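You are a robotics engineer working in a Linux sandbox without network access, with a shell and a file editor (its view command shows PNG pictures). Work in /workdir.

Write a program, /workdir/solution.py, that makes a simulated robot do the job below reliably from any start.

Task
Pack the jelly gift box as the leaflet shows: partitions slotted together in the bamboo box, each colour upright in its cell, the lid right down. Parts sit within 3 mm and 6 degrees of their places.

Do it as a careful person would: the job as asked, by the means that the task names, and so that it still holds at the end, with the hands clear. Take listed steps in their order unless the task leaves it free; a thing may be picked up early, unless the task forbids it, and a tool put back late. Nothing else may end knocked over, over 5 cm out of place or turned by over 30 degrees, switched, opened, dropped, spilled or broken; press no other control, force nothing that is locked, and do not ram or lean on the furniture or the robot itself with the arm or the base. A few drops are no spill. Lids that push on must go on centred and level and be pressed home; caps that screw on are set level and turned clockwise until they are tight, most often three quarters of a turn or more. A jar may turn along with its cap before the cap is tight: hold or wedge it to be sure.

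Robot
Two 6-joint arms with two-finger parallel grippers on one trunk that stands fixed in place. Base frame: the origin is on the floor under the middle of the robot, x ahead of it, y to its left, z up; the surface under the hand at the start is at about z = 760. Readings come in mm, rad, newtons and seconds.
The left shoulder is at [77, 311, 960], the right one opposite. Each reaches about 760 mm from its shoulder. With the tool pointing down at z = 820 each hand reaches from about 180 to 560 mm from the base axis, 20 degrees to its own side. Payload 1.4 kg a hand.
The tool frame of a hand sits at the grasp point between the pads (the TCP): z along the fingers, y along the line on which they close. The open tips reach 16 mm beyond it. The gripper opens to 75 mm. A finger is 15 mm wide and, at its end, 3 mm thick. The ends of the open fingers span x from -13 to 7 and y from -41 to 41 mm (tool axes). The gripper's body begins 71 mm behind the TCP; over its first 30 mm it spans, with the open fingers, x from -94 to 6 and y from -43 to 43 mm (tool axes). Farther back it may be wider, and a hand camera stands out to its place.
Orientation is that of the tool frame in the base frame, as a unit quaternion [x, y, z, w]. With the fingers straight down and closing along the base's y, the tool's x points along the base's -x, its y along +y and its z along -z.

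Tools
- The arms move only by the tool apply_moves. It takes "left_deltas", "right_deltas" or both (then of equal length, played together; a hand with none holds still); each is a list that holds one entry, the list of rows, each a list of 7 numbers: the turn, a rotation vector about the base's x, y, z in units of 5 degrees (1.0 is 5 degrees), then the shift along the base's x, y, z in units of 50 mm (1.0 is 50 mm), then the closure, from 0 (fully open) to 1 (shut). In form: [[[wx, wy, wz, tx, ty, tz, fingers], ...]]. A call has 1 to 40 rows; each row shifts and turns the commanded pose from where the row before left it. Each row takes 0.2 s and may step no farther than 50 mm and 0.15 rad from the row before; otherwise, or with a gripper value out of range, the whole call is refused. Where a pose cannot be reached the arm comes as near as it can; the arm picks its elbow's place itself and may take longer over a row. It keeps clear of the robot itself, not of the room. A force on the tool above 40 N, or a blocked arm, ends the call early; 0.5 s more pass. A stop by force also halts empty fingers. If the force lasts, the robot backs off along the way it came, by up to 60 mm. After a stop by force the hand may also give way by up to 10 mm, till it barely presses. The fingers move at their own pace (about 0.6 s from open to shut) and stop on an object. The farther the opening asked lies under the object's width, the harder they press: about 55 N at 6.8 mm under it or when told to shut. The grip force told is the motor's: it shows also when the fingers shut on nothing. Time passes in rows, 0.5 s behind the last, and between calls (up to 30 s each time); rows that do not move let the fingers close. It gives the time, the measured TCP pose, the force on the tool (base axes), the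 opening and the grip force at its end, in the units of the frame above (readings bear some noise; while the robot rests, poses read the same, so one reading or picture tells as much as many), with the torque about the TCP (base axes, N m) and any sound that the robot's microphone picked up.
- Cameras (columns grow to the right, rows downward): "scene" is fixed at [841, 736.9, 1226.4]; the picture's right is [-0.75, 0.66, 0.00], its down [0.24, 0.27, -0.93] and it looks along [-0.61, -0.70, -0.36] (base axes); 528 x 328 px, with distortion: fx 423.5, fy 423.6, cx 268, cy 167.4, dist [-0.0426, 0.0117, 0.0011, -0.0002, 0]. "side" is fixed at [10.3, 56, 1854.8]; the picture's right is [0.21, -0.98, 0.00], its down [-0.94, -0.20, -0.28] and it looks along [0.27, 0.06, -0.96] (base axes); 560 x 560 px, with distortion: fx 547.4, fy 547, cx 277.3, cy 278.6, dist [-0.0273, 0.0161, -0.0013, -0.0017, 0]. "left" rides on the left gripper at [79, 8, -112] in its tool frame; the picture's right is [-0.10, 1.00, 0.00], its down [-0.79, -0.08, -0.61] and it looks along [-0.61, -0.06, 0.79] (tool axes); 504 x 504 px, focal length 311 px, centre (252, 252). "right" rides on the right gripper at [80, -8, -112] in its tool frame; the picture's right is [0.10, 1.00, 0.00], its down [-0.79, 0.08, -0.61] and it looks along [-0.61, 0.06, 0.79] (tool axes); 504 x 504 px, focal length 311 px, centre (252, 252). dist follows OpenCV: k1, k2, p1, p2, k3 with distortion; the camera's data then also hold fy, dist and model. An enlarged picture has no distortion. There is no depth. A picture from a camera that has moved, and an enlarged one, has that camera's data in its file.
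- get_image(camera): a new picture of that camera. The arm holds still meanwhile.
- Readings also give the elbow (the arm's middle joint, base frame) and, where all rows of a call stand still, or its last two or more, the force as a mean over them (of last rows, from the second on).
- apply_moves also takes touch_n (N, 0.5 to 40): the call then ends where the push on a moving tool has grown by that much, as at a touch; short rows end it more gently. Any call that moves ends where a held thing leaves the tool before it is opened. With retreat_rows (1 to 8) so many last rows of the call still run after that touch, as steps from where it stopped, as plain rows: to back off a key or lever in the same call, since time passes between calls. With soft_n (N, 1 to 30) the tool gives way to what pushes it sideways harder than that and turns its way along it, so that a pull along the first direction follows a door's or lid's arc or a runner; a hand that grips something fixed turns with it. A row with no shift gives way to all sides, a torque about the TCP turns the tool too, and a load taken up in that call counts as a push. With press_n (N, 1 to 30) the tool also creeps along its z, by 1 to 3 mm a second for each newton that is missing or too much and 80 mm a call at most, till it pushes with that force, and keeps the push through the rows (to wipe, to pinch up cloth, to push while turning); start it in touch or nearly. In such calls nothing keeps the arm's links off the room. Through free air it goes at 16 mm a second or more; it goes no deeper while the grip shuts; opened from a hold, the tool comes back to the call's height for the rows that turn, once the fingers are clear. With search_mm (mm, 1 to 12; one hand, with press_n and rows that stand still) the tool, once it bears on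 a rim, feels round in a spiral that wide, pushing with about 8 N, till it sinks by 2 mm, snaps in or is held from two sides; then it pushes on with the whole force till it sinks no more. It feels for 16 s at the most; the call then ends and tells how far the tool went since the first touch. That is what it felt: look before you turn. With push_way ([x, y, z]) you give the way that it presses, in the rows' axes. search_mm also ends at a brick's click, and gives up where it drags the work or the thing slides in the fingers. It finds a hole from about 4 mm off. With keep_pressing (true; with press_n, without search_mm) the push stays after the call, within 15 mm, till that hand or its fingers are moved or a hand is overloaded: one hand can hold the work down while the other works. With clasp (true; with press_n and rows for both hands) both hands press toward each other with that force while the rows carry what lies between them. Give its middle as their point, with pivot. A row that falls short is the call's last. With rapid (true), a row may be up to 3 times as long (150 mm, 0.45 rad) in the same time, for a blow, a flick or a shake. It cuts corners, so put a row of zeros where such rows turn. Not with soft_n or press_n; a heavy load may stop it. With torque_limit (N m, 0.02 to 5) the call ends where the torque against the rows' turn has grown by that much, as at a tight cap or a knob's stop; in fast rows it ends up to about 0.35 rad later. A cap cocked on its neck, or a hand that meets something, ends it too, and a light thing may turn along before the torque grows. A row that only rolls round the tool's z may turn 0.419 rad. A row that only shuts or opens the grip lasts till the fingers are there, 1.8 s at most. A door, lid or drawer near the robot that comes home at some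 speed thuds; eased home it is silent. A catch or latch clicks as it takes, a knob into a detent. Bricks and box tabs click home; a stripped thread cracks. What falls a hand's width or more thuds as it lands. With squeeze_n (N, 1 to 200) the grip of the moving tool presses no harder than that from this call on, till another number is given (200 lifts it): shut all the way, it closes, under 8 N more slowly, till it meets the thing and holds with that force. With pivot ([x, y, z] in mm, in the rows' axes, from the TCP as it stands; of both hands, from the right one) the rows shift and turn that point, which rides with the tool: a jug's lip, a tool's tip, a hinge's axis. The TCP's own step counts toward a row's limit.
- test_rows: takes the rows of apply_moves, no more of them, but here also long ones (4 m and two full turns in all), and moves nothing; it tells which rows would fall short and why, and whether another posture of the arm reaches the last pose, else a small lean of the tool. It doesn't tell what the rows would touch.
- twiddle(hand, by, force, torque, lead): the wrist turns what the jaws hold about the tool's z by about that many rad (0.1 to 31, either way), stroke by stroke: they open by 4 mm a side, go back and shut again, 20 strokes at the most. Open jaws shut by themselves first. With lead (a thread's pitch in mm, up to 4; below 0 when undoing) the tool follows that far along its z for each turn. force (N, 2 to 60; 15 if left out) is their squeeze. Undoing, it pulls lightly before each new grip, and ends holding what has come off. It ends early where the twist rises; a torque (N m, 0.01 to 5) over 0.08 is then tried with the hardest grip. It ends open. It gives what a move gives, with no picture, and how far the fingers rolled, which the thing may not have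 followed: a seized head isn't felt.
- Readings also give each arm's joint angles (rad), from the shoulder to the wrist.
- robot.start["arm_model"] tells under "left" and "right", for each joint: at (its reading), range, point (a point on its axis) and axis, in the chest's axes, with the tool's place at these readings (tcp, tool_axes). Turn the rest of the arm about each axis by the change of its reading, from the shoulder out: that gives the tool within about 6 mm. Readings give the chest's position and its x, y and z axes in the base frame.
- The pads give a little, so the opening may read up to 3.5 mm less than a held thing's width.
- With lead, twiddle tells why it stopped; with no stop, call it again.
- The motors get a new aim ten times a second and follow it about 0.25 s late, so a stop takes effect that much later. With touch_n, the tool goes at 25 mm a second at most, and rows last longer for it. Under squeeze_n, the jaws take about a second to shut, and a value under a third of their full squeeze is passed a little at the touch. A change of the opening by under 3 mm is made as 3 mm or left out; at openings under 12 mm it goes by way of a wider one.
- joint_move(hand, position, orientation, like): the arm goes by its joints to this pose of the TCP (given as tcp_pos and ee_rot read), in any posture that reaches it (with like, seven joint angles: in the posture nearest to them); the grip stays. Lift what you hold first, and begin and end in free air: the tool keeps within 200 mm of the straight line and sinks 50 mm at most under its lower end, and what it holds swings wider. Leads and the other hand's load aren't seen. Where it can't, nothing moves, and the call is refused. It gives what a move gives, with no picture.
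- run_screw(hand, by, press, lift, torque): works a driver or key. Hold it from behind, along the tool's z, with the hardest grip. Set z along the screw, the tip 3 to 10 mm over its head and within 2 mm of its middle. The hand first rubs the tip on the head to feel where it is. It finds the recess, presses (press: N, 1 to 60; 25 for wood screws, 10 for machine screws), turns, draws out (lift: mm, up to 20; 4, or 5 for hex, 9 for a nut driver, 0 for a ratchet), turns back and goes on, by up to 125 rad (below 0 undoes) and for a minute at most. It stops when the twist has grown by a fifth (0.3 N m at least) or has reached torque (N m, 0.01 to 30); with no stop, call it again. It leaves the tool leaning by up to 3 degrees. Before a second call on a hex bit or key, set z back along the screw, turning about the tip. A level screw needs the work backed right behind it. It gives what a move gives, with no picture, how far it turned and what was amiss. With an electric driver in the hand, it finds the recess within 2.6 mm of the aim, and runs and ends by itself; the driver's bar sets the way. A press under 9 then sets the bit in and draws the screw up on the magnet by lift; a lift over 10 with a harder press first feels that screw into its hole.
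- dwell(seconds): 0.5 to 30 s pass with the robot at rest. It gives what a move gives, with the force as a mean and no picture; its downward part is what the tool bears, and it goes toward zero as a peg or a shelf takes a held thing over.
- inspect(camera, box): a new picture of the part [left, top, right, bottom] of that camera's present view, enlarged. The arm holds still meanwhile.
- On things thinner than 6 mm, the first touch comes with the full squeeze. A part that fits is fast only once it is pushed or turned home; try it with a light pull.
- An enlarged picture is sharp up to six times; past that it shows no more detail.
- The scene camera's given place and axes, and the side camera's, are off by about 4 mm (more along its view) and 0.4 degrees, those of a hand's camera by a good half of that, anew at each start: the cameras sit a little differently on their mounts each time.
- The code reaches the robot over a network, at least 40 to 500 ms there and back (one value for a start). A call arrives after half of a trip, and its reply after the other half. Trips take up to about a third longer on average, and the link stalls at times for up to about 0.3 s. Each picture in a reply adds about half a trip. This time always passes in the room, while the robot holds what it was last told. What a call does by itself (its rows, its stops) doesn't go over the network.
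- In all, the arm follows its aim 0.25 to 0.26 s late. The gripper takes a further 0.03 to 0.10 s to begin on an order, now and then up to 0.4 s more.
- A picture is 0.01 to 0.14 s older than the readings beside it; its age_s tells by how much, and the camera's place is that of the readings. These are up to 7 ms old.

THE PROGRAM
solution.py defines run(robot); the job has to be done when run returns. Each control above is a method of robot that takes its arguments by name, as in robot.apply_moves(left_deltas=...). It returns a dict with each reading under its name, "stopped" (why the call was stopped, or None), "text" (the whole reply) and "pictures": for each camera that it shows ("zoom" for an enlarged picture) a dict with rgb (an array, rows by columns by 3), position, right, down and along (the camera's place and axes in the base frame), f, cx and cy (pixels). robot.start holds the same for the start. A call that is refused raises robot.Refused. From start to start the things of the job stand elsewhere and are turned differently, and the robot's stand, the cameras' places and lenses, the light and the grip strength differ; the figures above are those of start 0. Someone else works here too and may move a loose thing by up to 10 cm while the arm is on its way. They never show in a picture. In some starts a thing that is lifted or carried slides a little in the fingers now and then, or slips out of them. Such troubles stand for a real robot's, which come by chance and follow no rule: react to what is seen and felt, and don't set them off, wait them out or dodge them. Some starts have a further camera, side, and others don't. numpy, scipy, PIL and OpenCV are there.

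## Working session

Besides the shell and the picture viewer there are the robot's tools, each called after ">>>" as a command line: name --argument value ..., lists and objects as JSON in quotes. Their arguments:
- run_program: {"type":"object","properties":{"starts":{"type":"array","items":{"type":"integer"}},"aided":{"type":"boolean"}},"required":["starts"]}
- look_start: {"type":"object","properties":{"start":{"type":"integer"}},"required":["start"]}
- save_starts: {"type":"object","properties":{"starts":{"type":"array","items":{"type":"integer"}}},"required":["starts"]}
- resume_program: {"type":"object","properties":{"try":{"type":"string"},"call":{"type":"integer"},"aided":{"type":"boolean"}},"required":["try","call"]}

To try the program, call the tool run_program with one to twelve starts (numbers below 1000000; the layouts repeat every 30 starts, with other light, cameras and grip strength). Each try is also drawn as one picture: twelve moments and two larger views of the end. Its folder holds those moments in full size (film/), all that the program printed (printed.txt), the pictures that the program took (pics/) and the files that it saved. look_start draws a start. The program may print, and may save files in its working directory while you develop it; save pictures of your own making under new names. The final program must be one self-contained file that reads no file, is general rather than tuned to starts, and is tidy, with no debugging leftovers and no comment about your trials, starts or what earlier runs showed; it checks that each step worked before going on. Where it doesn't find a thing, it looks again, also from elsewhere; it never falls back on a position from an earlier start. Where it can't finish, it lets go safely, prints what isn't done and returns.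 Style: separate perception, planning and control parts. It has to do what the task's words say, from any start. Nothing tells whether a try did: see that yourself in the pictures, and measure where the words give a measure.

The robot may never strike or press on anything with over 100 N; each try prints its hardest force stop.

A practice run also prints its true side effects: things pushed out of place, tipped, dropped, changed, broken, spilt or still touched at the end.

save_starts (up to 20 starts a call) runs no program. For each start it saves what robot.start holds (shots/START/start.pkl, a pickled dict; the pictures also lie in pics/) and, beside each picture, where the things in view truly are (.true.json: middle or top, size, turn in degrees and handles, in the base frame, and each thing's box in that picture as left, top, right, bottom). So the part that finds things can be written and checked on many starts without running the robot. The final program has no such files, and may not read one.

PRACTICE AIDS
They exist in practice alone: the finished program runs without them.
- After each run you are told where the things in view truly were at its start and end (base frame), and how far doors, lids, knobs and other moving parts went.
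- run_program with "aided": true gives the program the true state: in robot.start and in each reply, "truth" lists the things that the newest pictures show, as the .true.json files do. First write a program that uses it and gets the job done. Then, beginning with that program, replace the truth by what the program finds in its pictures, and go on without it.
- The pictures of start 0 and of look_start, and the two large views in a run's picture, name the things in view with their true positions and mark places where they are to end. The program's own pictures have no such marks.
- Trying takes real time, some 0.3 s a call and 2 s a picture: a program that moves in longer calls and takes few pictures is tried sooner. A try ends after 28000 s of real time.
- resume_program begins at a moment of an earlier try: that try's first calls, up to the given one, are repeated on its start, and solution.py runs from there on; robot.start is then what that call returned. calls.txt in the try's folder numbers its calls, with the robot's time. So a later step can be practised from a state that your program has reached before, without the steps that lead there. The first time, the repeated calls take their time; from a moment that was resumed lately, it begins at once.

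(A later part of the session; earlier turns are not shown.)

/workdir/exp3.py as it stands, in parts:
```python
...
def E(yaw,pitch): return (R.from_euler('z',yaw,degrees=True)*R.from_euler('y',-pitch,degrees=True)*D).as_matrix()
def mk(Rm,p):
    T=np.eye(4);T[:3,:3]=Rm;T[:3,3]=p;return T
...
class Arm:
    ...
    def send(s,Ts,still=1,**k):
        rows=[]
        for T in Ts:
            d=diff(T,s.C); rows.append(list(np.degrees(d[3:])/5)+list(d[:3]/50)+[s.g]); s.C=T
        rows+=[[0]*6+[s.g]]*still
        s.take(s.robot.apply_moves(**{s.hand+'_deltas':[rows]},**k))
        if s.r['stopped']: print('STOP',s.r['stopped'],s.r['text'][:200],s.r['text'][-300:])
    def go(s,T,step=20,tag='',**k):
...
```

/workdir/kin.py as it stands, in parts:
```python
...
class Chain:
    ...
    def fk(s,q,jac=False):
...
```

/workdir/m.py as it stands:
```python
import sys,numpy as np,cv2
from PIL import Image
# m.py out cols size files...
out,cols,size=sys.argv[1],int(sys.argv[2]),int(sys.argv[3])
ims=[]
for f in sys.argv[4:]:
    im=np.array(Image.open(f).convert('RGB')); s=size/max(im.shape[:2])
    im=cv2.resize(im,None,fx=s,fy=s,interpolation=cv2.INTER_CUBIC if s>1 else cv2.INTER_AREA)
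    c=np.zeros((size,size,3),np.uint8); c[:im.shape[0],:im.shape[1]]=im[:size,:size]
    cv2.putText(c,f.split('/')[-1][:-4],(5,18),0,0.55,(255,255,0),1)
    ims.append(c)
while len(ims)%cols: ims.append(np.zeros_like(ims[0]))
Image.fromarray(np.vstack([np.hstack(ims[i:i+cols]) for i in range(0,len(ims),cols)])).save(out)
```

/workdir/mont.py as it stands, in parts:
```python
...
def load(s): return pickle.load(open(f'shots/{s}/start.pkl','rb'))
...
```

```bash
cd /workdir; cat > an6.py <<'E'
import pickle,numpy as np
np.set_printoptions(linewidth=200,formatter={'float':lambda x:'%4.0f'%x})
L=pickle.load(open('runs/008_start4/log.pkl','rb'))
for l in L[1:42]:
    print('%5s'%l['tag'],'want',np.clip((l['qt']-l['q0'])*1e3,-99,99),'lead',(l['qc']-l['qt'])*1e3,'over',(l['q']-l['qt'])*1e3,'e %.1f'%np.linalg.norm(l['err'][:3]))
E
python3 an6.py
```

```text
fine0 want [ -99   99  -99  -75    7  -99] lead [  -4   14  -10    7    7   -8] over [   1   -8   10   -6    2    3] e 1.2
fine1 want [  -1    8  -10    6   -2   -3] lead [  -4   16  -12    9   -8   -9] over [   2    0   -4    4    0    2] e 1.1
fine2 want [  -2   -0    4   -4   -0   -2] lead [  -4    1    9   -6   -1   -9] over [   2   -3    7   -3    0   -2] e 1.3
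fine3 want [  -2    3   -7    3   -0    2] lead [  -5   16  -12    8   -1    7] over [   0    2   -3    7   -2    2] e 1.1
fine4 want [  -0   -2    3   -7    2   -2] lead [  -1  -13    8   -7    6   -9] over [   1    1    4   -2    2   -5] e 1.7
fine5 want [  -1   -1   -4    2   -2    5] lead [  -5  -11  -13    7   -8    8] over [   0    2    0    1   -6    4] e 1.7
fine0 want [   4   36   99  -99    6    0] lead [   3   15    7   -7    8   -1] over [   1    9  -14   11   -4   -1] e 1.0
fine1 want [  -1   -9   14  -11    4    1] lead [  -3  -15    9   -9    9    5] over [  -4    6   -1    1    0    0] e 2.9
fine2 want [   4   -6    1   -1   -0   -0] lead [   3  -17    3   -5    0   -4] over [   0    3    3   -2    0    0] e 2.1
fine3 want [  -0   -3   -3    2   -0   -0] lead [  -2  -18  -11    5    1   -4] over [  -2    0   -2    2   -0    0] e 0.8
fine4 want [   2   -0    2   -2    0   -0] lead [   3   -6    9  -10    2   -3] over [   1   -2   10  -10   -0   -1] e 1.9
fine5 want [  -1    2  -10   10    0    1] lead [  -4   10  -12    6    2    4] over [  -3    1    6   -5    0    1] e 2.3
      want [   4  -26  -68   99    0    0] lead [   2  -18  -14    8    2   -0] over [  -0    5   -2   -7    2    2] e 2.6
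      want [   0   21   76  -93   -2   -2] lead [  -2    8    6   -5   -5   -9] over [   0    2   -8    8    0    0] e 1.2
      want [   0  -35  -99   99   -0    0] lead [  -1  -20  -12    8    1    1] over [   1   -4   -1   -2    2    1] e 1.8
fine0 want [  94  -99   99  -99   -2  -99] lead [   2  -19    8   -6    9   -9] over [  -1   -2    2   -2    1    2] e 0.7
fine1 want [   1    2   -2    2   -1   -2] lead [   1   10  -12    9   -6  -10] over [  -0    0   -1    4   -0   -0] e 0.7
fine2 want [   0   -0    1   -4    0    0] lead [  -1   -5    7   -7    2   -1] over [  -0   -1    4   -8    2    2] e 1.0
fine3 want [   0    1   -4    8   -2   -2] lead [  -0    1  -12    9   -6  -10] over [   1   -0    4   -1   -3   -2] e 1.5
fine4 want [  -1    0   -4    1    3    2] lead [  -3   -2  -13    7    9    7] over [  -1    1   -3    1    4    0] e 1.3
fine5 want [   1   -1    3   -1   -4   -0] lead [   1   -9    8   -1   -6   -4] over [   1   -1    6   -1   -2   -0] e 2.0
fine0 want [   4   59   91  -99    2    5] lead [   3   10    6   -5    8    7] over [   0   -1   -6    5    1    3] e 1.9
fine1 want [  -0    1    6   -5   -1   -3] lead [  -1    5    8   -6   -6  -10] over [  -0   -2   -0   -1    0    1] e 1.0
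fine2 want [   0    2    0    1   -0   -1] lead [  -1   10   -1    3   -0   -9] over [   0    0   -2    2    3    2] e 0.6
fine3 want [  -0   -0    2   -2   -3   -2] lead [  -2   -6    8   -6   -6  -11] over [  -3    1   -4    3   -3    0] e 0.9
fine4 want [   3   -1    4   -3    3   -0] lead [   3  -10    9   -7    9   -4] over [   0   -1   -2    1    4    0] e 1.2
fine5 want [  -0    1    2   -1   -4   -0] lead [  -2    2    9   -7   -7   -4] over [  -1   -1    0    0   -3    2] e 0.2
      want [   1  -38  -60   96    3    1] lead [   2  -18  -11    7    8    3] over [  -1   10   -1   -1   -3   -2] e 3.9
      want [   1   28   63  -99    3    2] lead [   1    8   10   -7    9    5] over [   0    4   -6   12    1   -1] e 1.3
      want [   0  -57  -98   99   -1    0] lead [  -0  -21   -9    5   -2    0] over [  -0   -2   -2    1    0   -2] e 1.4
fine0 want [ -65  -99   99  -99    1  -65] lead [  -5  -21   12   -9    8  -10] over [  -1   -7    0    4    6   -3] e 2.6
fine1 want [   1    7   -0   -4   -6    3] lead [   0    9    2  -11   -7    7] over [   3    0    3   -2   -1    6] e 1.6
fine2 want [  -3   -0   -3    2    1   -6] lead [  -5   -9   -8    4    7  -11] over [  -1   -2    3   -2    0   -7] e 0.6
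fine3 want [   1    2   -3    2   -0    7] lead [   2    9   -9    4    1    7] over [   3   -1    2   -1    0    3] e 1.0
fine4 want [  -3    1   -2    1   -0   -3] lead [  -5    6  -10    2    1  -10] over [  -1   -1   -3    1   -0   -3] e 1.4
fine5 want [   1    1    3   -1    0    3] lead [   1    2   11   -5    1    7] over [   3   -0    4   -3    0    5] e 1.3
fine0 want [  -3   83   47  -99   -0   -5] lead [  -5    9   10   -9    1  -11] over [   1    4    1    1    0    1] e 1.8
fine1 want [  -1   -4   -1   -1   -0   -1] lead [  -4  -20   -5   -7    1   -8] over [   2    0   -2    2   -0   -1] e 0.8
fine2 want [  -2   -0    2   -2    0    1] lead [  -5   -6   10  -10    1    2] over [  -0    0    5   -8   -0    3] e 1.1
fine3 want [   0   -0   -5    8    0   -3] lead [  -1   -9  -12    6    1  -11] over [   3   -1   -5    1   -0    1] e 2.9
fine4 want [  -3    1    5   -1    0   -1] lead [  -5    3   10   -4    1   -6] over [   2    1    1   -2   -0    1] e 0.8
```

```bash
cd /workdir; sed -n '1,/^def run/p' exp3.py | head -n -1 > arm0.py; cat > exp4.py <<'E'
def run(robot):
    a=Arm(robot,'right'); out=[]
    a.go(mk(E(0,0),[420,-100,850])); q0=a.q.copy(); a.send([a.c.fk(q0)])
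    def rec(tag,qc): out.append((tag,qc.copy(),a.q.copy(),a.T.copy(),np.array(a.r['right_joint angles'])[J],a.r['time_s']))
    for j in range(6):
        qc=q0.copy(); st=[1,2,2,1.5,1.5,1.5][j]*1e-3
        for s,n in ((1,18),(-1,28),(1,10)):
            for i in range(n):
                qc[j]+=s*st; a.send([a.c.fk(qc)],still=0); rec('j%d'%j,qc)
    T0=a.c.fk(q0)
    def at(z): T=T0.copy(); T[2,3]+=z; return T
    for n in (4,10):
        for k in range(6):
            a.send([at(z) for z in (5,10,15,20)],still=0)
            a.send([at(20-20*(i+1)/n) for i in range(n)],still=0); rec('stroke%d'%n,q0)
    rng=np.random.default_rng(0)
    for per,nn in ((1,10),(2,16)):
      for k in range(8):
        a.send([a.c.fk(q0+rng.uniform(-.03,.03,6))],still=0)
        a.send([a.c.fk(q0+a.b*(1.7 if per==2 else 2.2)*(1-i/nn)*(-1)**(i//per)) for i in range(nn+1)],still=0); rec('dither%d'%per,q0)
    pickle.dump(out,open('log.pkl','wb'))
E
cat kin.py arm0.py exp4.py > solution.py
```

```text
(no output)
```

>>> run_program --starts '[4]'

```text
start 4: the program ran to its end; ended at 427 s after 394 calls; force stops 0; side effects: none; picture: runs/009_start4/film.png
truly, at the start (base frame, mm): bamboo box middle [443.0, -56.0, 773.0], turned -73.0 degrees; jelly cup middle [310.0, 279.0, 783.0], turned -96.0 degrees; jelly cup middle [303.0, 212.0, 783.0], turned -56.0 degrees; jelly cup middle [296.0, 146.0, 783.0], turned -16.0 degrees; jelly cup middle [377.0, 272.0, 783.0], turned 24.0 degrees; jelly cup middle [363.0, 139.0, 783.0], turned 104.0 degrees; jelly cup middle [444.0, 265.0, 783.0], turned 144.0 degrees; jelly cup middle [436.0, 198.0, 783.0], turned -176.0 degrees; jelly cup middle [429.0, 131.0, 783.0], turned -136.0 degrees; long partition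 middle [378.0, -320.0, 777.0], turned -90.0 degrees; short partition middle [276.0, -320.0, 777.0], turned -90.0 degrees; short partition middle [310.0, -320.0, 777.0], turned -90.0 degrees; short partition middle [344.0, -320.0, 777.0], turned -90.0 degrees; clear lid middle [483.0, -320.0, 799.0], turned -90.0 degrees; partition board middle [405.0, -320.0, 767.0], turned -90.0 degrees; blue jelly cup middle [370.0, 205.0, 783.0], turned 64.0 degrees
truly, at the end (base frame, mm): bamboo box middle [443.0, -56.0, 773.0], turned -73.0 degrees; jelly cup middle [310.0, 279.0, 783.0], turned -96.0 degrees; jelly cup middle [303.0, 212.0, 783.0], turned -56.0 degrees; jelly cup middle [296.0, 146.0, 783.0], turned -16.0 degrees; jelly cup middle [377.0, 272.0, 783.0], turned 24.0 degrees; jelly cup middle [363.0, 139.0, 783.0], turned 104.0 degrees; jelly cup middle [444.0, 265.0, 783.0], turned 144.0 degrees; jelly cup middle [436.0, 198.0, 783.0], turned -176.0 degrees; jelly cup middle [429.0, 131.0, 783.0], turned -136.0 degrees; long partition middle [378.0, -320.0, 777.0], turned -90.0 degrees; short partition middle [276.0, -320.0, 777.0], turned -90.0 degrees; short partition middle [310.0, -320.0, 777.0], turned -90.0 degrees; short partition middle [344.0, -320.0, 777.0], turned -90.0 degrees; clear lid middle [483.0, -320.0, 799.0], turned -90.0 degrees; partition board middle [405.0, -320.0, 767.0], turned -90.0 degrees; jelly box leaflet middle [673.0, -86.0, 893.0], turned -91.0 degrees
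```

```bash
cd /workdir; cat > an7.py <<'E'
from vis0 import *
L=pickle.load(open('runs/009_start4/log.pkl','rb'))
st=pickle.load(open('shots/4/start.pkl','rb')); c=Chain(st,'right')
q0=L[-1][1]; T0=c.fk(q0); Jm=c.fk(q0,True)[1]
np.set_printoptions(linewidth=220,formatter={'float':lambda x:'%4.1f'%x}); print(q0,np.linalg.norm(Jm[:3],axis=0))
im=np.full((600,1200,3),255,np.uint8)
for j in range(6):
    S=[l for l in L if l[0]=='j%d'%j]; ox,oy=200+400*(j%3),150+300*(j//3)
    cv2.line(im,(ox-150,oy+150),(ox+150,oy-150),(200,200,200)); cv2.line(im,(ox-190,oy),(ox+190,oy),(200,200,200)); cv2.putText(im,'j%d'%j,(ox-190,oy-120),0,.6,0)
    for k,col in enumerate([(255,0,0),(0,160,0),(0,0,255),(200,150,0),(200,0,200),(0,180,180)]):
        P=np.array([[ox+(l[1][j]-q0[j])*4500,oy-(l[2][k]-q0[k])*4500] for l in S]).astype(np.int32)
        cv2.polylines(im,[P],False,col,2 if k==j else 1,cv2.LINE_AA)
        if k==j:
            for p in P: cv2.circle(im,tuple(map(int,p)),3,(0,0,0))
Image.fromarray(im).save('v/a.png')
for l in L:
    if l[0][0]!='j': print(l[0],l[3][:3,3]-T0[:3,3],(l[2]-q0)*1e3)
E
python3 an7.py
```

```text
[ 0.5  0.8  1.3  1.1  1.6  0.5] [412.2 407.0 361.7 243.5 167.5 44.0]
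stroke4 [-0.4  1.0  2.0] [ 1.6  1.9 -10.7 11.6 -3.6 -4.4]
stroke4 [ 0.5  1.3  2.2] [ 2.3 -0.1 -9.1  6.5 -0.9 -3.7]
stroke4 [ 0.4  1.0  2.7] [ 0.8 -0.5 -10.1  8.8 -3.6 -5.2]
stroke4 [-1.0  0.2  1.5] [ 0.9 -3.5  0.3  4.0 -2.7 -5.1]
stroke4 [ 0.2  1.4  3.4] [ 2.8 -2.3 -10.2  9.8 -0.9 -3.2]
stroke4 [ 0.4  0.7  3.2] [ 0.2 -1.6 -10.2 10.1 -3.6 -5.8]
stroke10 [ 0.4  0.3  2.7] [-0.6 -1.9 -7.7  7.8 -3.6 -6.6]
stroke10 [ 0.3  0.4  2.5] [-0.3 -1.9 -6.9  7.0 -3.6 -6.3]
stroke10 [ 0.0  0.3  2.7] [-0.7 -1.6 -7.7  9.4 -4.5 -4.7]
stroke10 [ 0.1  0.1  3.2] [-1.2 -2.1 -8.9 11.1 -4.5 -5.2]
stroke10 [ 0.9  0.5  3.5] [-0.5 -2.4 -10.3  9.2 -2.7 -4.5]
stroke10 [ 0.3  0.5  3.6] [-0.3 -2.9 -9.5 10.7 -3.6 -4.3]
dither1 [-1.7 -0.1 -3.9] [ 1.5  6.9  5.2 -3.2  0.0  1.5]
dither1 [-0.2 -0.4  0.3] [ 0.6  2.1 -4.6  6.0  2.7 -1.4]
dither1 [-0.7 -0.3 -0.3] [ 0.3  2.0 -1.6  4.0  0.0 -1.7]
dither1 [-0.5 -0.2 -1.6] [ 0.1  4.1 -0.0  0.4  0.0  0.1]
dither1 [-1.1  0.7 -0.7] [ 1.7  3.8 -2.8  4.3 -2.6 -0.3]
dither1 [-0.1  0.7  0.5] [ 1.7  5.5 -10.9  9.9  0.0 -0.3]
dither1 [-0.8  0.8 -1.4] [ 2.4  4.7 -1.8  1.6  0.0  2.4]
dither1 [-1.0  0.7 -1.8] [ 1.9  3.4  2.1 -1.9 -1.8 -0.1]
dither2 [-1.4 -0.7 -2.4] [-0.5  9.5 -4.6  7.7 -1.7 -2.5]
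dither2 [-1.6 -0.3 -2.8] [ 1.5  4.0  5.5 -2.4  0.9 -0.5]
dither2 [ 0.0  0.6  0.1] [ 1.4  1.2 -2.6  1.3 -0.0 -0.6]
dither2 [-0.6  0.5 -2.8] [ 1.3  8.3 -2.1  0.1 -0.9  1.3]
dither2 [-1.9  0.2 -4.1] [ 2.8  7.7  4.7 -2.5  1.8  4.8]
dither2 [-2.5 -0.1 -3.7] [ 2.6  4.0  9.6 -4.6  0.1 -1.4]
dither2 [-1.8  0.6 -1.0] [ 3.5  3.1 -0.2  4.3  0.9  1.5]
dither2 [-1.7  0.8 -2.2] [ 4.3  5.8 -0.2  2.4  2.7  4.3]
```

View /workdir/v/a.png

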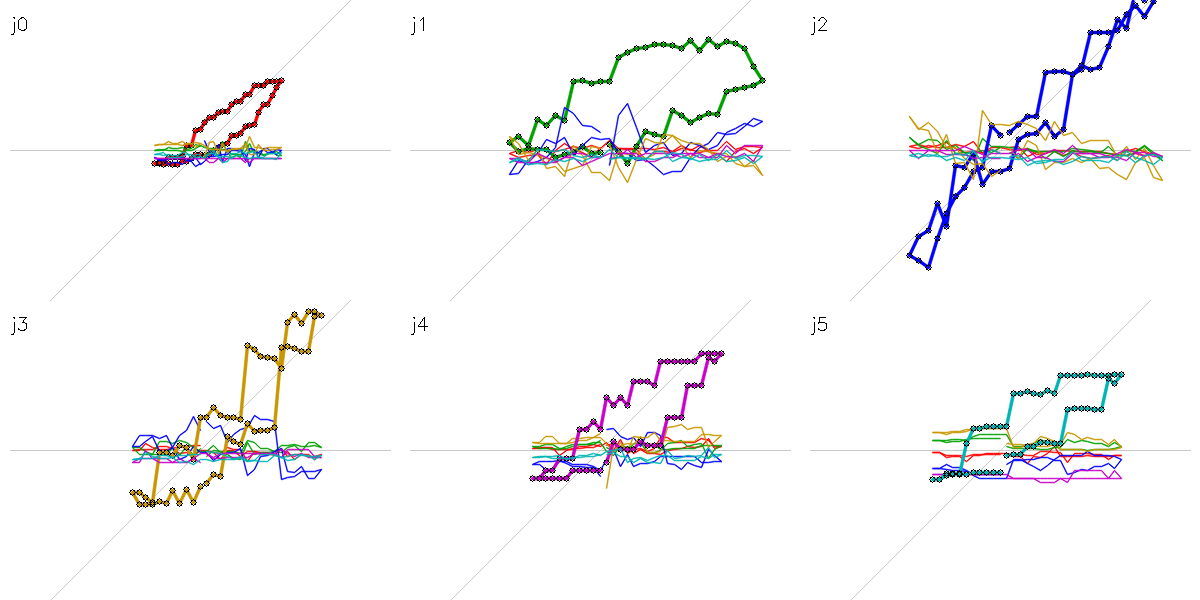

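```bash
cd /workdir; P=runs/008_start4/pics; python3 m.py v/a.png 3 504 $P/022_right.png $P/047_right.png $P/070_right.png $P/075_right.png $P/136_right.png $P/139_right.png
```

```text
(no output)
```

View /workdir/v/a.png

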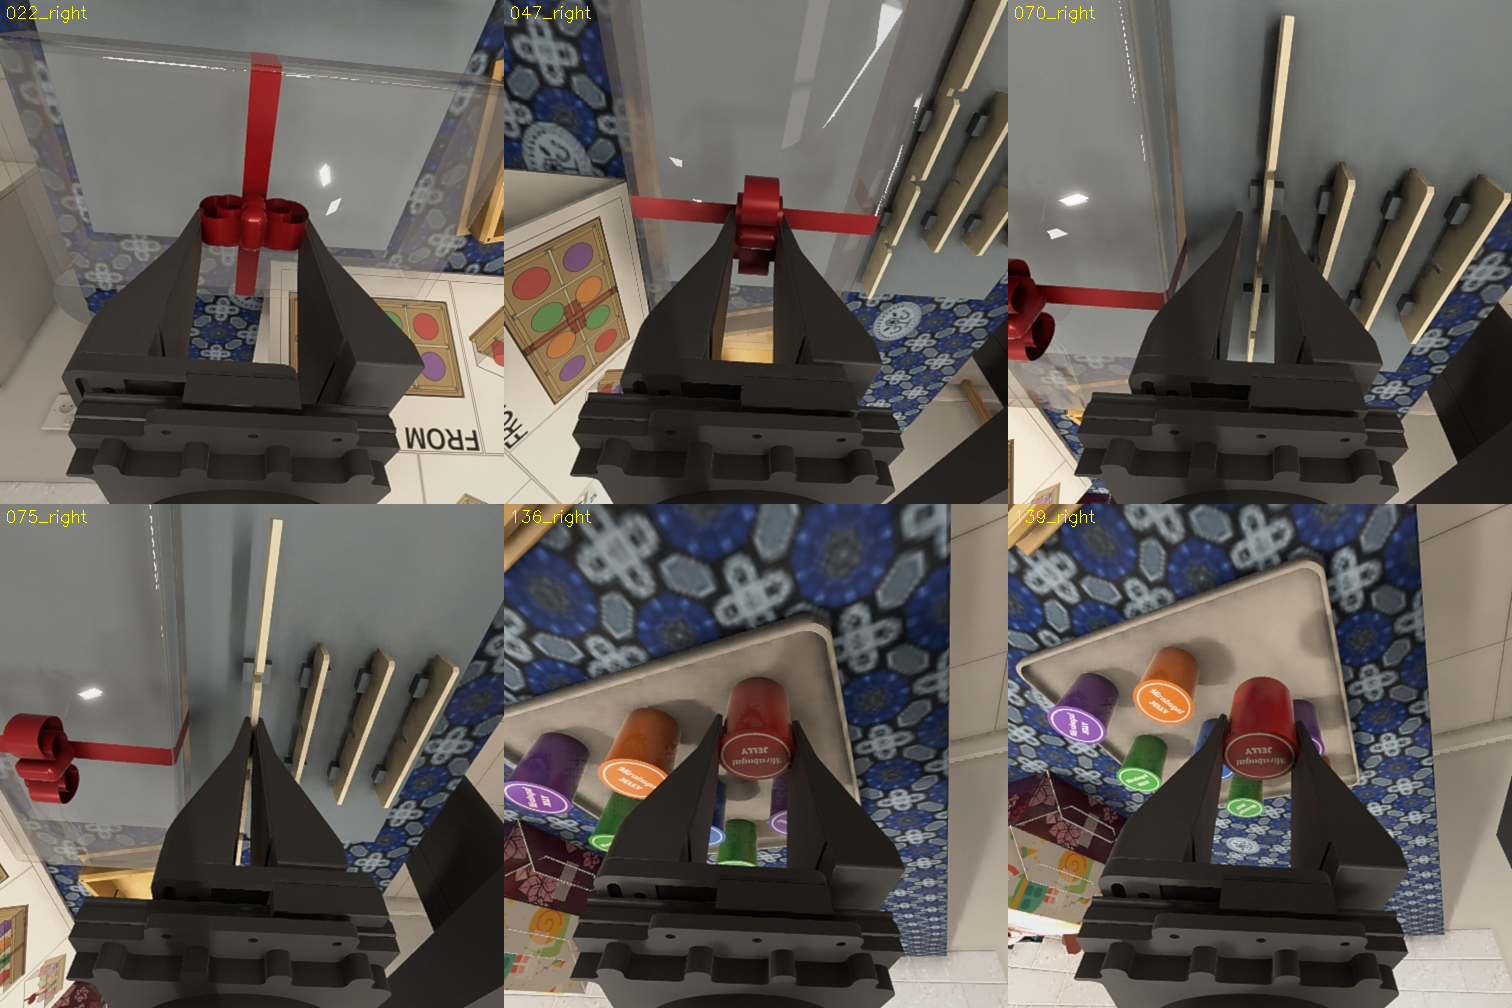

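```bash
cd /workdir; ls; cat kin.py; cat vis0.py
```

```text
an1.py
an2.py
an3.py
an4.py
an5.py
an6.py
an7.py
arm0.py
exp2.py
exp3.py
exp4.py
fit7.pkl
kin.py
m.py
mont.py
pics
reach.py
runs
shots
solution.py
start0
v
vis0.py
import numpy as np, pickle
from scipy.spatial.transform import Rotation as R
J=[0,1,3,4,5,6]
def rot(a,t):
    K=np.array([[0,-a[2],a[1]],[a[2],0,-a[0]],[-a[1],a[0],0]]); return np.eye(3)+np.sin(t)*K+(1-np.cos(t))*K@K
class Chain:
    def __init__(s,start,hand):
        m=start['arm_model'][hand]
        s.at=np.array(m['at'])[J]; s.lim=np.array(m['range'])[J]
        s.pt=np.array(m['point'])[J]+start['chest position']; ax=np.array(m['axis'])[J]; s.ax=ax/np.linalg.norm(ax,axis=1)[:,None]
        s.T=np.eye(4); s.T[:3,:3]=R.from_matrix(np.array(m['tool_axes']).T).as_matrix(); s.T[:3,3]=np.array(m['tcp'])+start['chest position']
    def fk(s,q,jac=False):
        Rm=np.eye(3); t=np.zeros(3); A=[];P=[]
        for i in range(6):
            A.append(Rm@s.ax[i]); P.append(Rm@s.pt[i]+t)
            r=rot(s.ax[i],q[i]-s.at[i]); t=t+Rm@(s.pt[i]-r@s.pt[i]); Rm=Rm@r
        T=np.eye(4); T[:3,:3]=Rm@s.T[:3,:3]; T[:3,3]=Rm@s.T[:3,3]+t
        if not jac: return T
        A=np.array(A);P=np.array(P)
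        return T,np.vstack([np.cross(A,T[:3,3]-P).T,A.T])
    def ik(s,T,q,it=30,margin=None):
        q=np.array(q,float); W=np.array([1,1,1,200,200,200.])
        for k in range(it):
            F,Jm=s.fk(q,True)
            e=np.r_[T[:3,3]-F[:3,3],R.from_matrix(T[:3,:3]@F[:3,:3].T).as_rotvec()]*W
            n=np.linalg.norm(e)
            if n<1e-3: break
            Jw=Jm*W[:,None]; dq=np.linalg.solve(Jw.T@Jw+(0.01+n*2)*np.eye(6),Jw.T@e)
            q=q+dq*min(1,0.4/np.abs(dq).max())
            if margin is not None: q=np.clip(q,s.lim[:,0]+margin,s.lim[:,1]-margin)
        return q,n
def pose(r,hand):
    T=np.eye(4); T[:3,:3]=R.from_quat(r[hand+'_ee_rot']).as_matrix(); T[:3,3]=r[hand+'_tcp_pos']; return T
import numpy as np, cv2, pickle
from scipy.spatial import ConvexHull
from scipy.spatial.transform import Rotation as R
from PIL import Image
from kin import *
def mk(Rm,p):
    T=np.eye(4);T[:3,:3]=Rm;T[:3,3]=p;return T
def ap(T,P): return P@T[:3,:3].T+T[:3,3]
inv=np.linalg.inv
def campose(p): return mk(R.from_matrix(np.c_[p['right'],p['down'],p['along']]).as_matrix(),p['position'])
def proj(p,Pc): return Pc[...,:2]/Pc[...,2:]*p['f']+[p['cx']-0.5,p['cy']-0.5]
def planes(V):
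    eq=ConvexHull(V).equations; _,i=np.unique(np.round(eq,4),axis=0,return_index=True); return eq[i]
def stack(sol):
    P=[planes(v) for v in sol]; m=max(map(len,P))
    return np.array([np.vstack([p]+[p[:1]]*(m-len(p))) for p in P])
def hidden(PL,eye,P,eps=0.3):
    d=eye-P; L=np.linalg.norm(d,axis=1); d=d/L[:,None]
    num=-(np.einsum('smk,nk->nsm',PL[...,:3],P)+PL[...,3]+0.02); den=np.einsum('smk,nk->nsm',PL[...,:3],d)
    den=np.where(np.abs(den)<1e-9,1e-9,den); t=num/den
    t0=np.where(den<0,t,eps).max(2); t1=np.where(den>0,t,1e9).min(2)
    return (np.maximum(t0,eps)<np.minimum(t1,L[:,None])).any(1)
def boxv(x0,x1,y0,y1,z0,z1): return np.array([[x,y,z] for x in (x0,x1) for y in (y0,y1) for z in (z0,z1)],float)
G=dict(fx=115,fy=63.0,fz=5.4,ft=4.7,fb=2.3,ox=109.6,oy=57.6,ch=2,cz=2.9,ix=102.5,iy=50.5,H=27,ld=3.2,gw=2.0,gc=2.0,pitch=52)
def boxmodel(g):
    globals().update({'_'+k:v for k,v in g.items()})
    sol=[boxv(-_fx,_fx,-_fy,_fy,_fb,min(_ft,_fz))]; ed=[]
    for ax,(F,O,I,Fo,Oo,Io,gr) in enumerate(((_fy,_oy,_iy,_fx,_ox,_ix,[-_pitch,0,_pitch]),(_fx,_ox,_ix,_fy,_oy,_iy,[0]))):
        for s in (1,-1):
            def M(a,b,z): return np.array([a,s*b,z] if ax==0 else [s*b,a,z],float)
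            prof=[(I+_ld,_fz),(O,_fz),(O,_H-_cz),(O-_ch,_H),(I+_ld,_H)]
            sol.append(np.array([M(a,b,z) for a in (-Oo+1,Oo-1) for b,z in prof]))
            for nm,L,b,z in (('ftop',Fo,F,_ft),('fbot',Fo,F,_fb),('sh',Oo,O,_H-_cz),('top',Oo,O-_ch,_H),('wb',Oo,O,_fz)):
                ed.append((nm,M(-L+4,b,z),M(L-4,b,z),M(0,1,0)))
            cut=[-Io-_gw]+gr+[Io+_gw]
            for k in range(len(cut)-1):
                a0,a1=cut[k]+_gw,cut[k+1]-_gw; c0=_gc*(k>0); c1=_gc*(k<len(cut)-2)
                sol.append(np.array([M(a,b,z) for b in (I,I+_ld) for a,z in ((a0,_fz),(a1,_fz),(a1,_H-c1),(a1-c1,_H),(a0+c0,_H),(a0,_H-c0))]))
                ed.append(('in',M(a0+c0+1,I,_H),M(a1-c1-1,I,_H),M(0,-1,0)))
                ed.append(('floor',M(a0+c0+1,I,_fz),M(a1-c1-1,I,_fz),M(0,-1,0)))
                if c0: ed.append(('gr',M(a0,I,_fz+2),M(a0,I,_H-_gc-1),M(-1,0,0)))
                if c1: ed.append(('gr',M(a1,I,_fz+2),M(a1,I,_H-_gc-1),M(1,0,0)))
    return sol,ed
def samples(ed,N):
    P=[];Dd=[];K=[];O=[]
    for (nm,a,b,o),n in zip(ed,N):
        t=(np.arange(n)+.5)/n; P.append(a+t[:,None]*(b-a)); Dd+=[(b-a)/np.linalg.norm(b-a)]*n; K+=[nm]*n; O+=[o]*n
    return np.vstack(P),np.array(Dd),np.array(K),np.array(O)
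def gripmask(pic):
    im=pic['rgb'].astype(int); m=np.zeros(im.shape[:2],np.uint8)
    return m
def measure(pic,F,T,P,Dd,O,rng,signed):
    Pc=ap(T,P); uv=proj(pic,Pc); t=proj(pic,ap(T,P+Dd*.1))-uv; t/=np.linalg.norm(t,axis=1)[:,None]
    n=np.c_[-t[:,1],t[:,0]]
    if signed is not None: n=n*np.sign((n*(proj(pic,ap(T,signed))-uv)).sum(1))[:,None]*-1
    s=np.arange(-rng-1,rng+1.01,0.5); a=np.array([-3,-1.5,0,1.5,3])
    X=uv[:,None,None]+s[None,:,None,None]*n[:,None,None]+a[None,None,:,None]*t[:,None,None]
    X=X.reshape(len(P),-1,2).astype(np.float32)
    V=cv2.remap(F,X[...,0],X[...,1],cv2.INTER_CUBIC,borderMode=cv2.BORDER_REPLICATE).reshape(len(P),len(s),len(a),-1).mean(2)
    g=V[:,2:]-V[:,:-2]; s=s[1:-1]
    g=-g[...,0] if signed is not None else np.linalg.norm(g,axis=2)
    pk=(g[:,1:-1]>=g[:,:-2])&(g[:,1:-1]>g[:,2:])
    sc=np.where(pk,g[:,1:-1]*np.exp(-.5*(s[1:-1]/rng/1.0)**2),0); i=sc.argmax(1)+1; k=np.arange(len(P))
    y0,y1,y2=g[k,i-1],g[k,i],g[k,i+1]; off=s[i]+0.5*np.clip(0.5*(y0-y2)/np.minimum(y0-2*y1+y2,-1e-6),-1,1)
    return uv+off[:,None]*n,n,np.where(sc.max(1)>0,y1,0)
def solve(pic,T,P,uv,n,w,c,T0=None):
    for it in range(6):
        Pc=ap(T,P); r=((proj(pic,Pc)-uv)*n).sum(1)
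        z=Pc[:,2]; a=pic['f']/z[:,None]*np.c_[n,-(n*Pc[:,:2]).sum(1)/z]
        o=T[:3,3]; Jm=np.c_[a,np.cross(Pc-o,a)]
        W=w/(1+(r/c)**2)**2 if it else w/(1+(r/c/2)**2)
        H=Jm.T@(Jm*W[:,None])+np.diag([1e-3]*3+[30]*3); d=-np.linalg.solve(H,Jm.T@(W*r))
        T=mk(R.from_rotvec(d[3:]).as_matrix()@T[:3,:3],o+d[:3])
    return T,r,W,H
SOL,ED=boxmodel(G); PL=stack(SOL); N=[max(1,int(np.linalg.norm(e[2]-e[1])/5)) for e in ED]
SP,SD,SK,SO=samples(ED,N)
def wood(pic):
    im=pic['rgb'].astype(np.float32); return (im[...,0]*.6+im[...,1]*.4-im[...,2])
def fitbox(pic,T,mask,kinds=('in','gr')):
    Wd=wood(pic); Wb=cv2.GaussianBlur(np.clip(Wd,-10,40),(0,0),1.0); im=pic['rgb'].astype(np.float32)
    for st,(rng,c) in enumerate(((45,10),(25,5),(10,2),(4,1),(2.5,.7),(2,.5),(2,.5))):
        eye=inv(T)[:3,3]; uv=proj(pic,ap(T,SP)); ok=(uv>4).all(1)&(uv<499).all(1)&(ap(T,SP)[:,2]>30)
        ok[ok]=~mask[uv[ok,1].astype(int),uv[ok,0].astype(int)]
        ok[ok]=~hidden(PL,eye,SP[ok])
        ray=SP-eye; ray/=np.linalg.norm(ray,axis=1)[:,None]; side=np.cross(ray,SD); side/=np.linalg.norm(side,axis=1)[:,None]
        sil=np.zeros(len(SP),bool); ins=SP.copy()
        for s in (1,-1):
            Q=SP[ok]+s*side[ok]*0.15+ray[ok]*80
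            free=~hidden(PL,eye,Q); idx=np.nonzero(ok)[0][free]; sil[idx]=True; ins[idx]=SP[idx]-s*side[idx]
        i=np.nonzero(sil)[0]
        u,n,g=measure(pic,Wb if st<3 else Wd,T,SP[i],SD[i],SO[i],rng,ins[i]); w=np.clip(g/(10 if st<3 else 30),0,1)**2
        if st>=4:
            i2=np.nonzero(ok&~sil&np.isin(SK,kinds))[0]
            u2,n2,g2=measure(pic,im,T,SP[i2],SD[i2],SO[i2],rng,None)
            i=np.r_[i,i2];u=np.r_[u,u2];n=np.r_[n,n2];w=np.r_[w,np.clip(g2/30,0,1)**2]
        T,r,W,H=solve(pic,T,SP[i],u,n,w,c)
    return T,dict(i=i,u=u,n=n,w=w,r=r,W=W,H=H,sil=sil[i])
def darkmask(pic):
    m=np.zeros((504,504),np.uint8)
    cv2.fillPoly(m,[np.array([[172,198],[184,198],[185,250],[168,350],[322,350],[318,215],[340,212],[385,290],[480,360],[504,504],[0,504],[0,370],[100,270]])],1)
    return m>0
def draw(pic,T,S=2,res=None,ed=ED):
    im=cv2.resize(pic['rgb'],None,fx=S,fy=S,interpolation=cv2.INTER_CUBIC)
    P,_,_,_=samples(ed,[max(1,int(np.linalg.norm(e[2]-e[1])/1.5)) for e in ed]); P=P[~hidden(PL,inv(T)[:3,3],P)]
    for u in (proj(pic,ap(T,P))+.5)*S-.5:
        if 0<=u[0]<im.shape[1]-1 and 0<=u[1]<im.shape[0]-1: im[int(round(u[1])),int(round(u[0]))]=(255,0,0)
    return im
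def boxT(x,y,yaw): return mk(R.from_euler('z',yaw,degrees=True).as_matrix(),[x,y,760])
```

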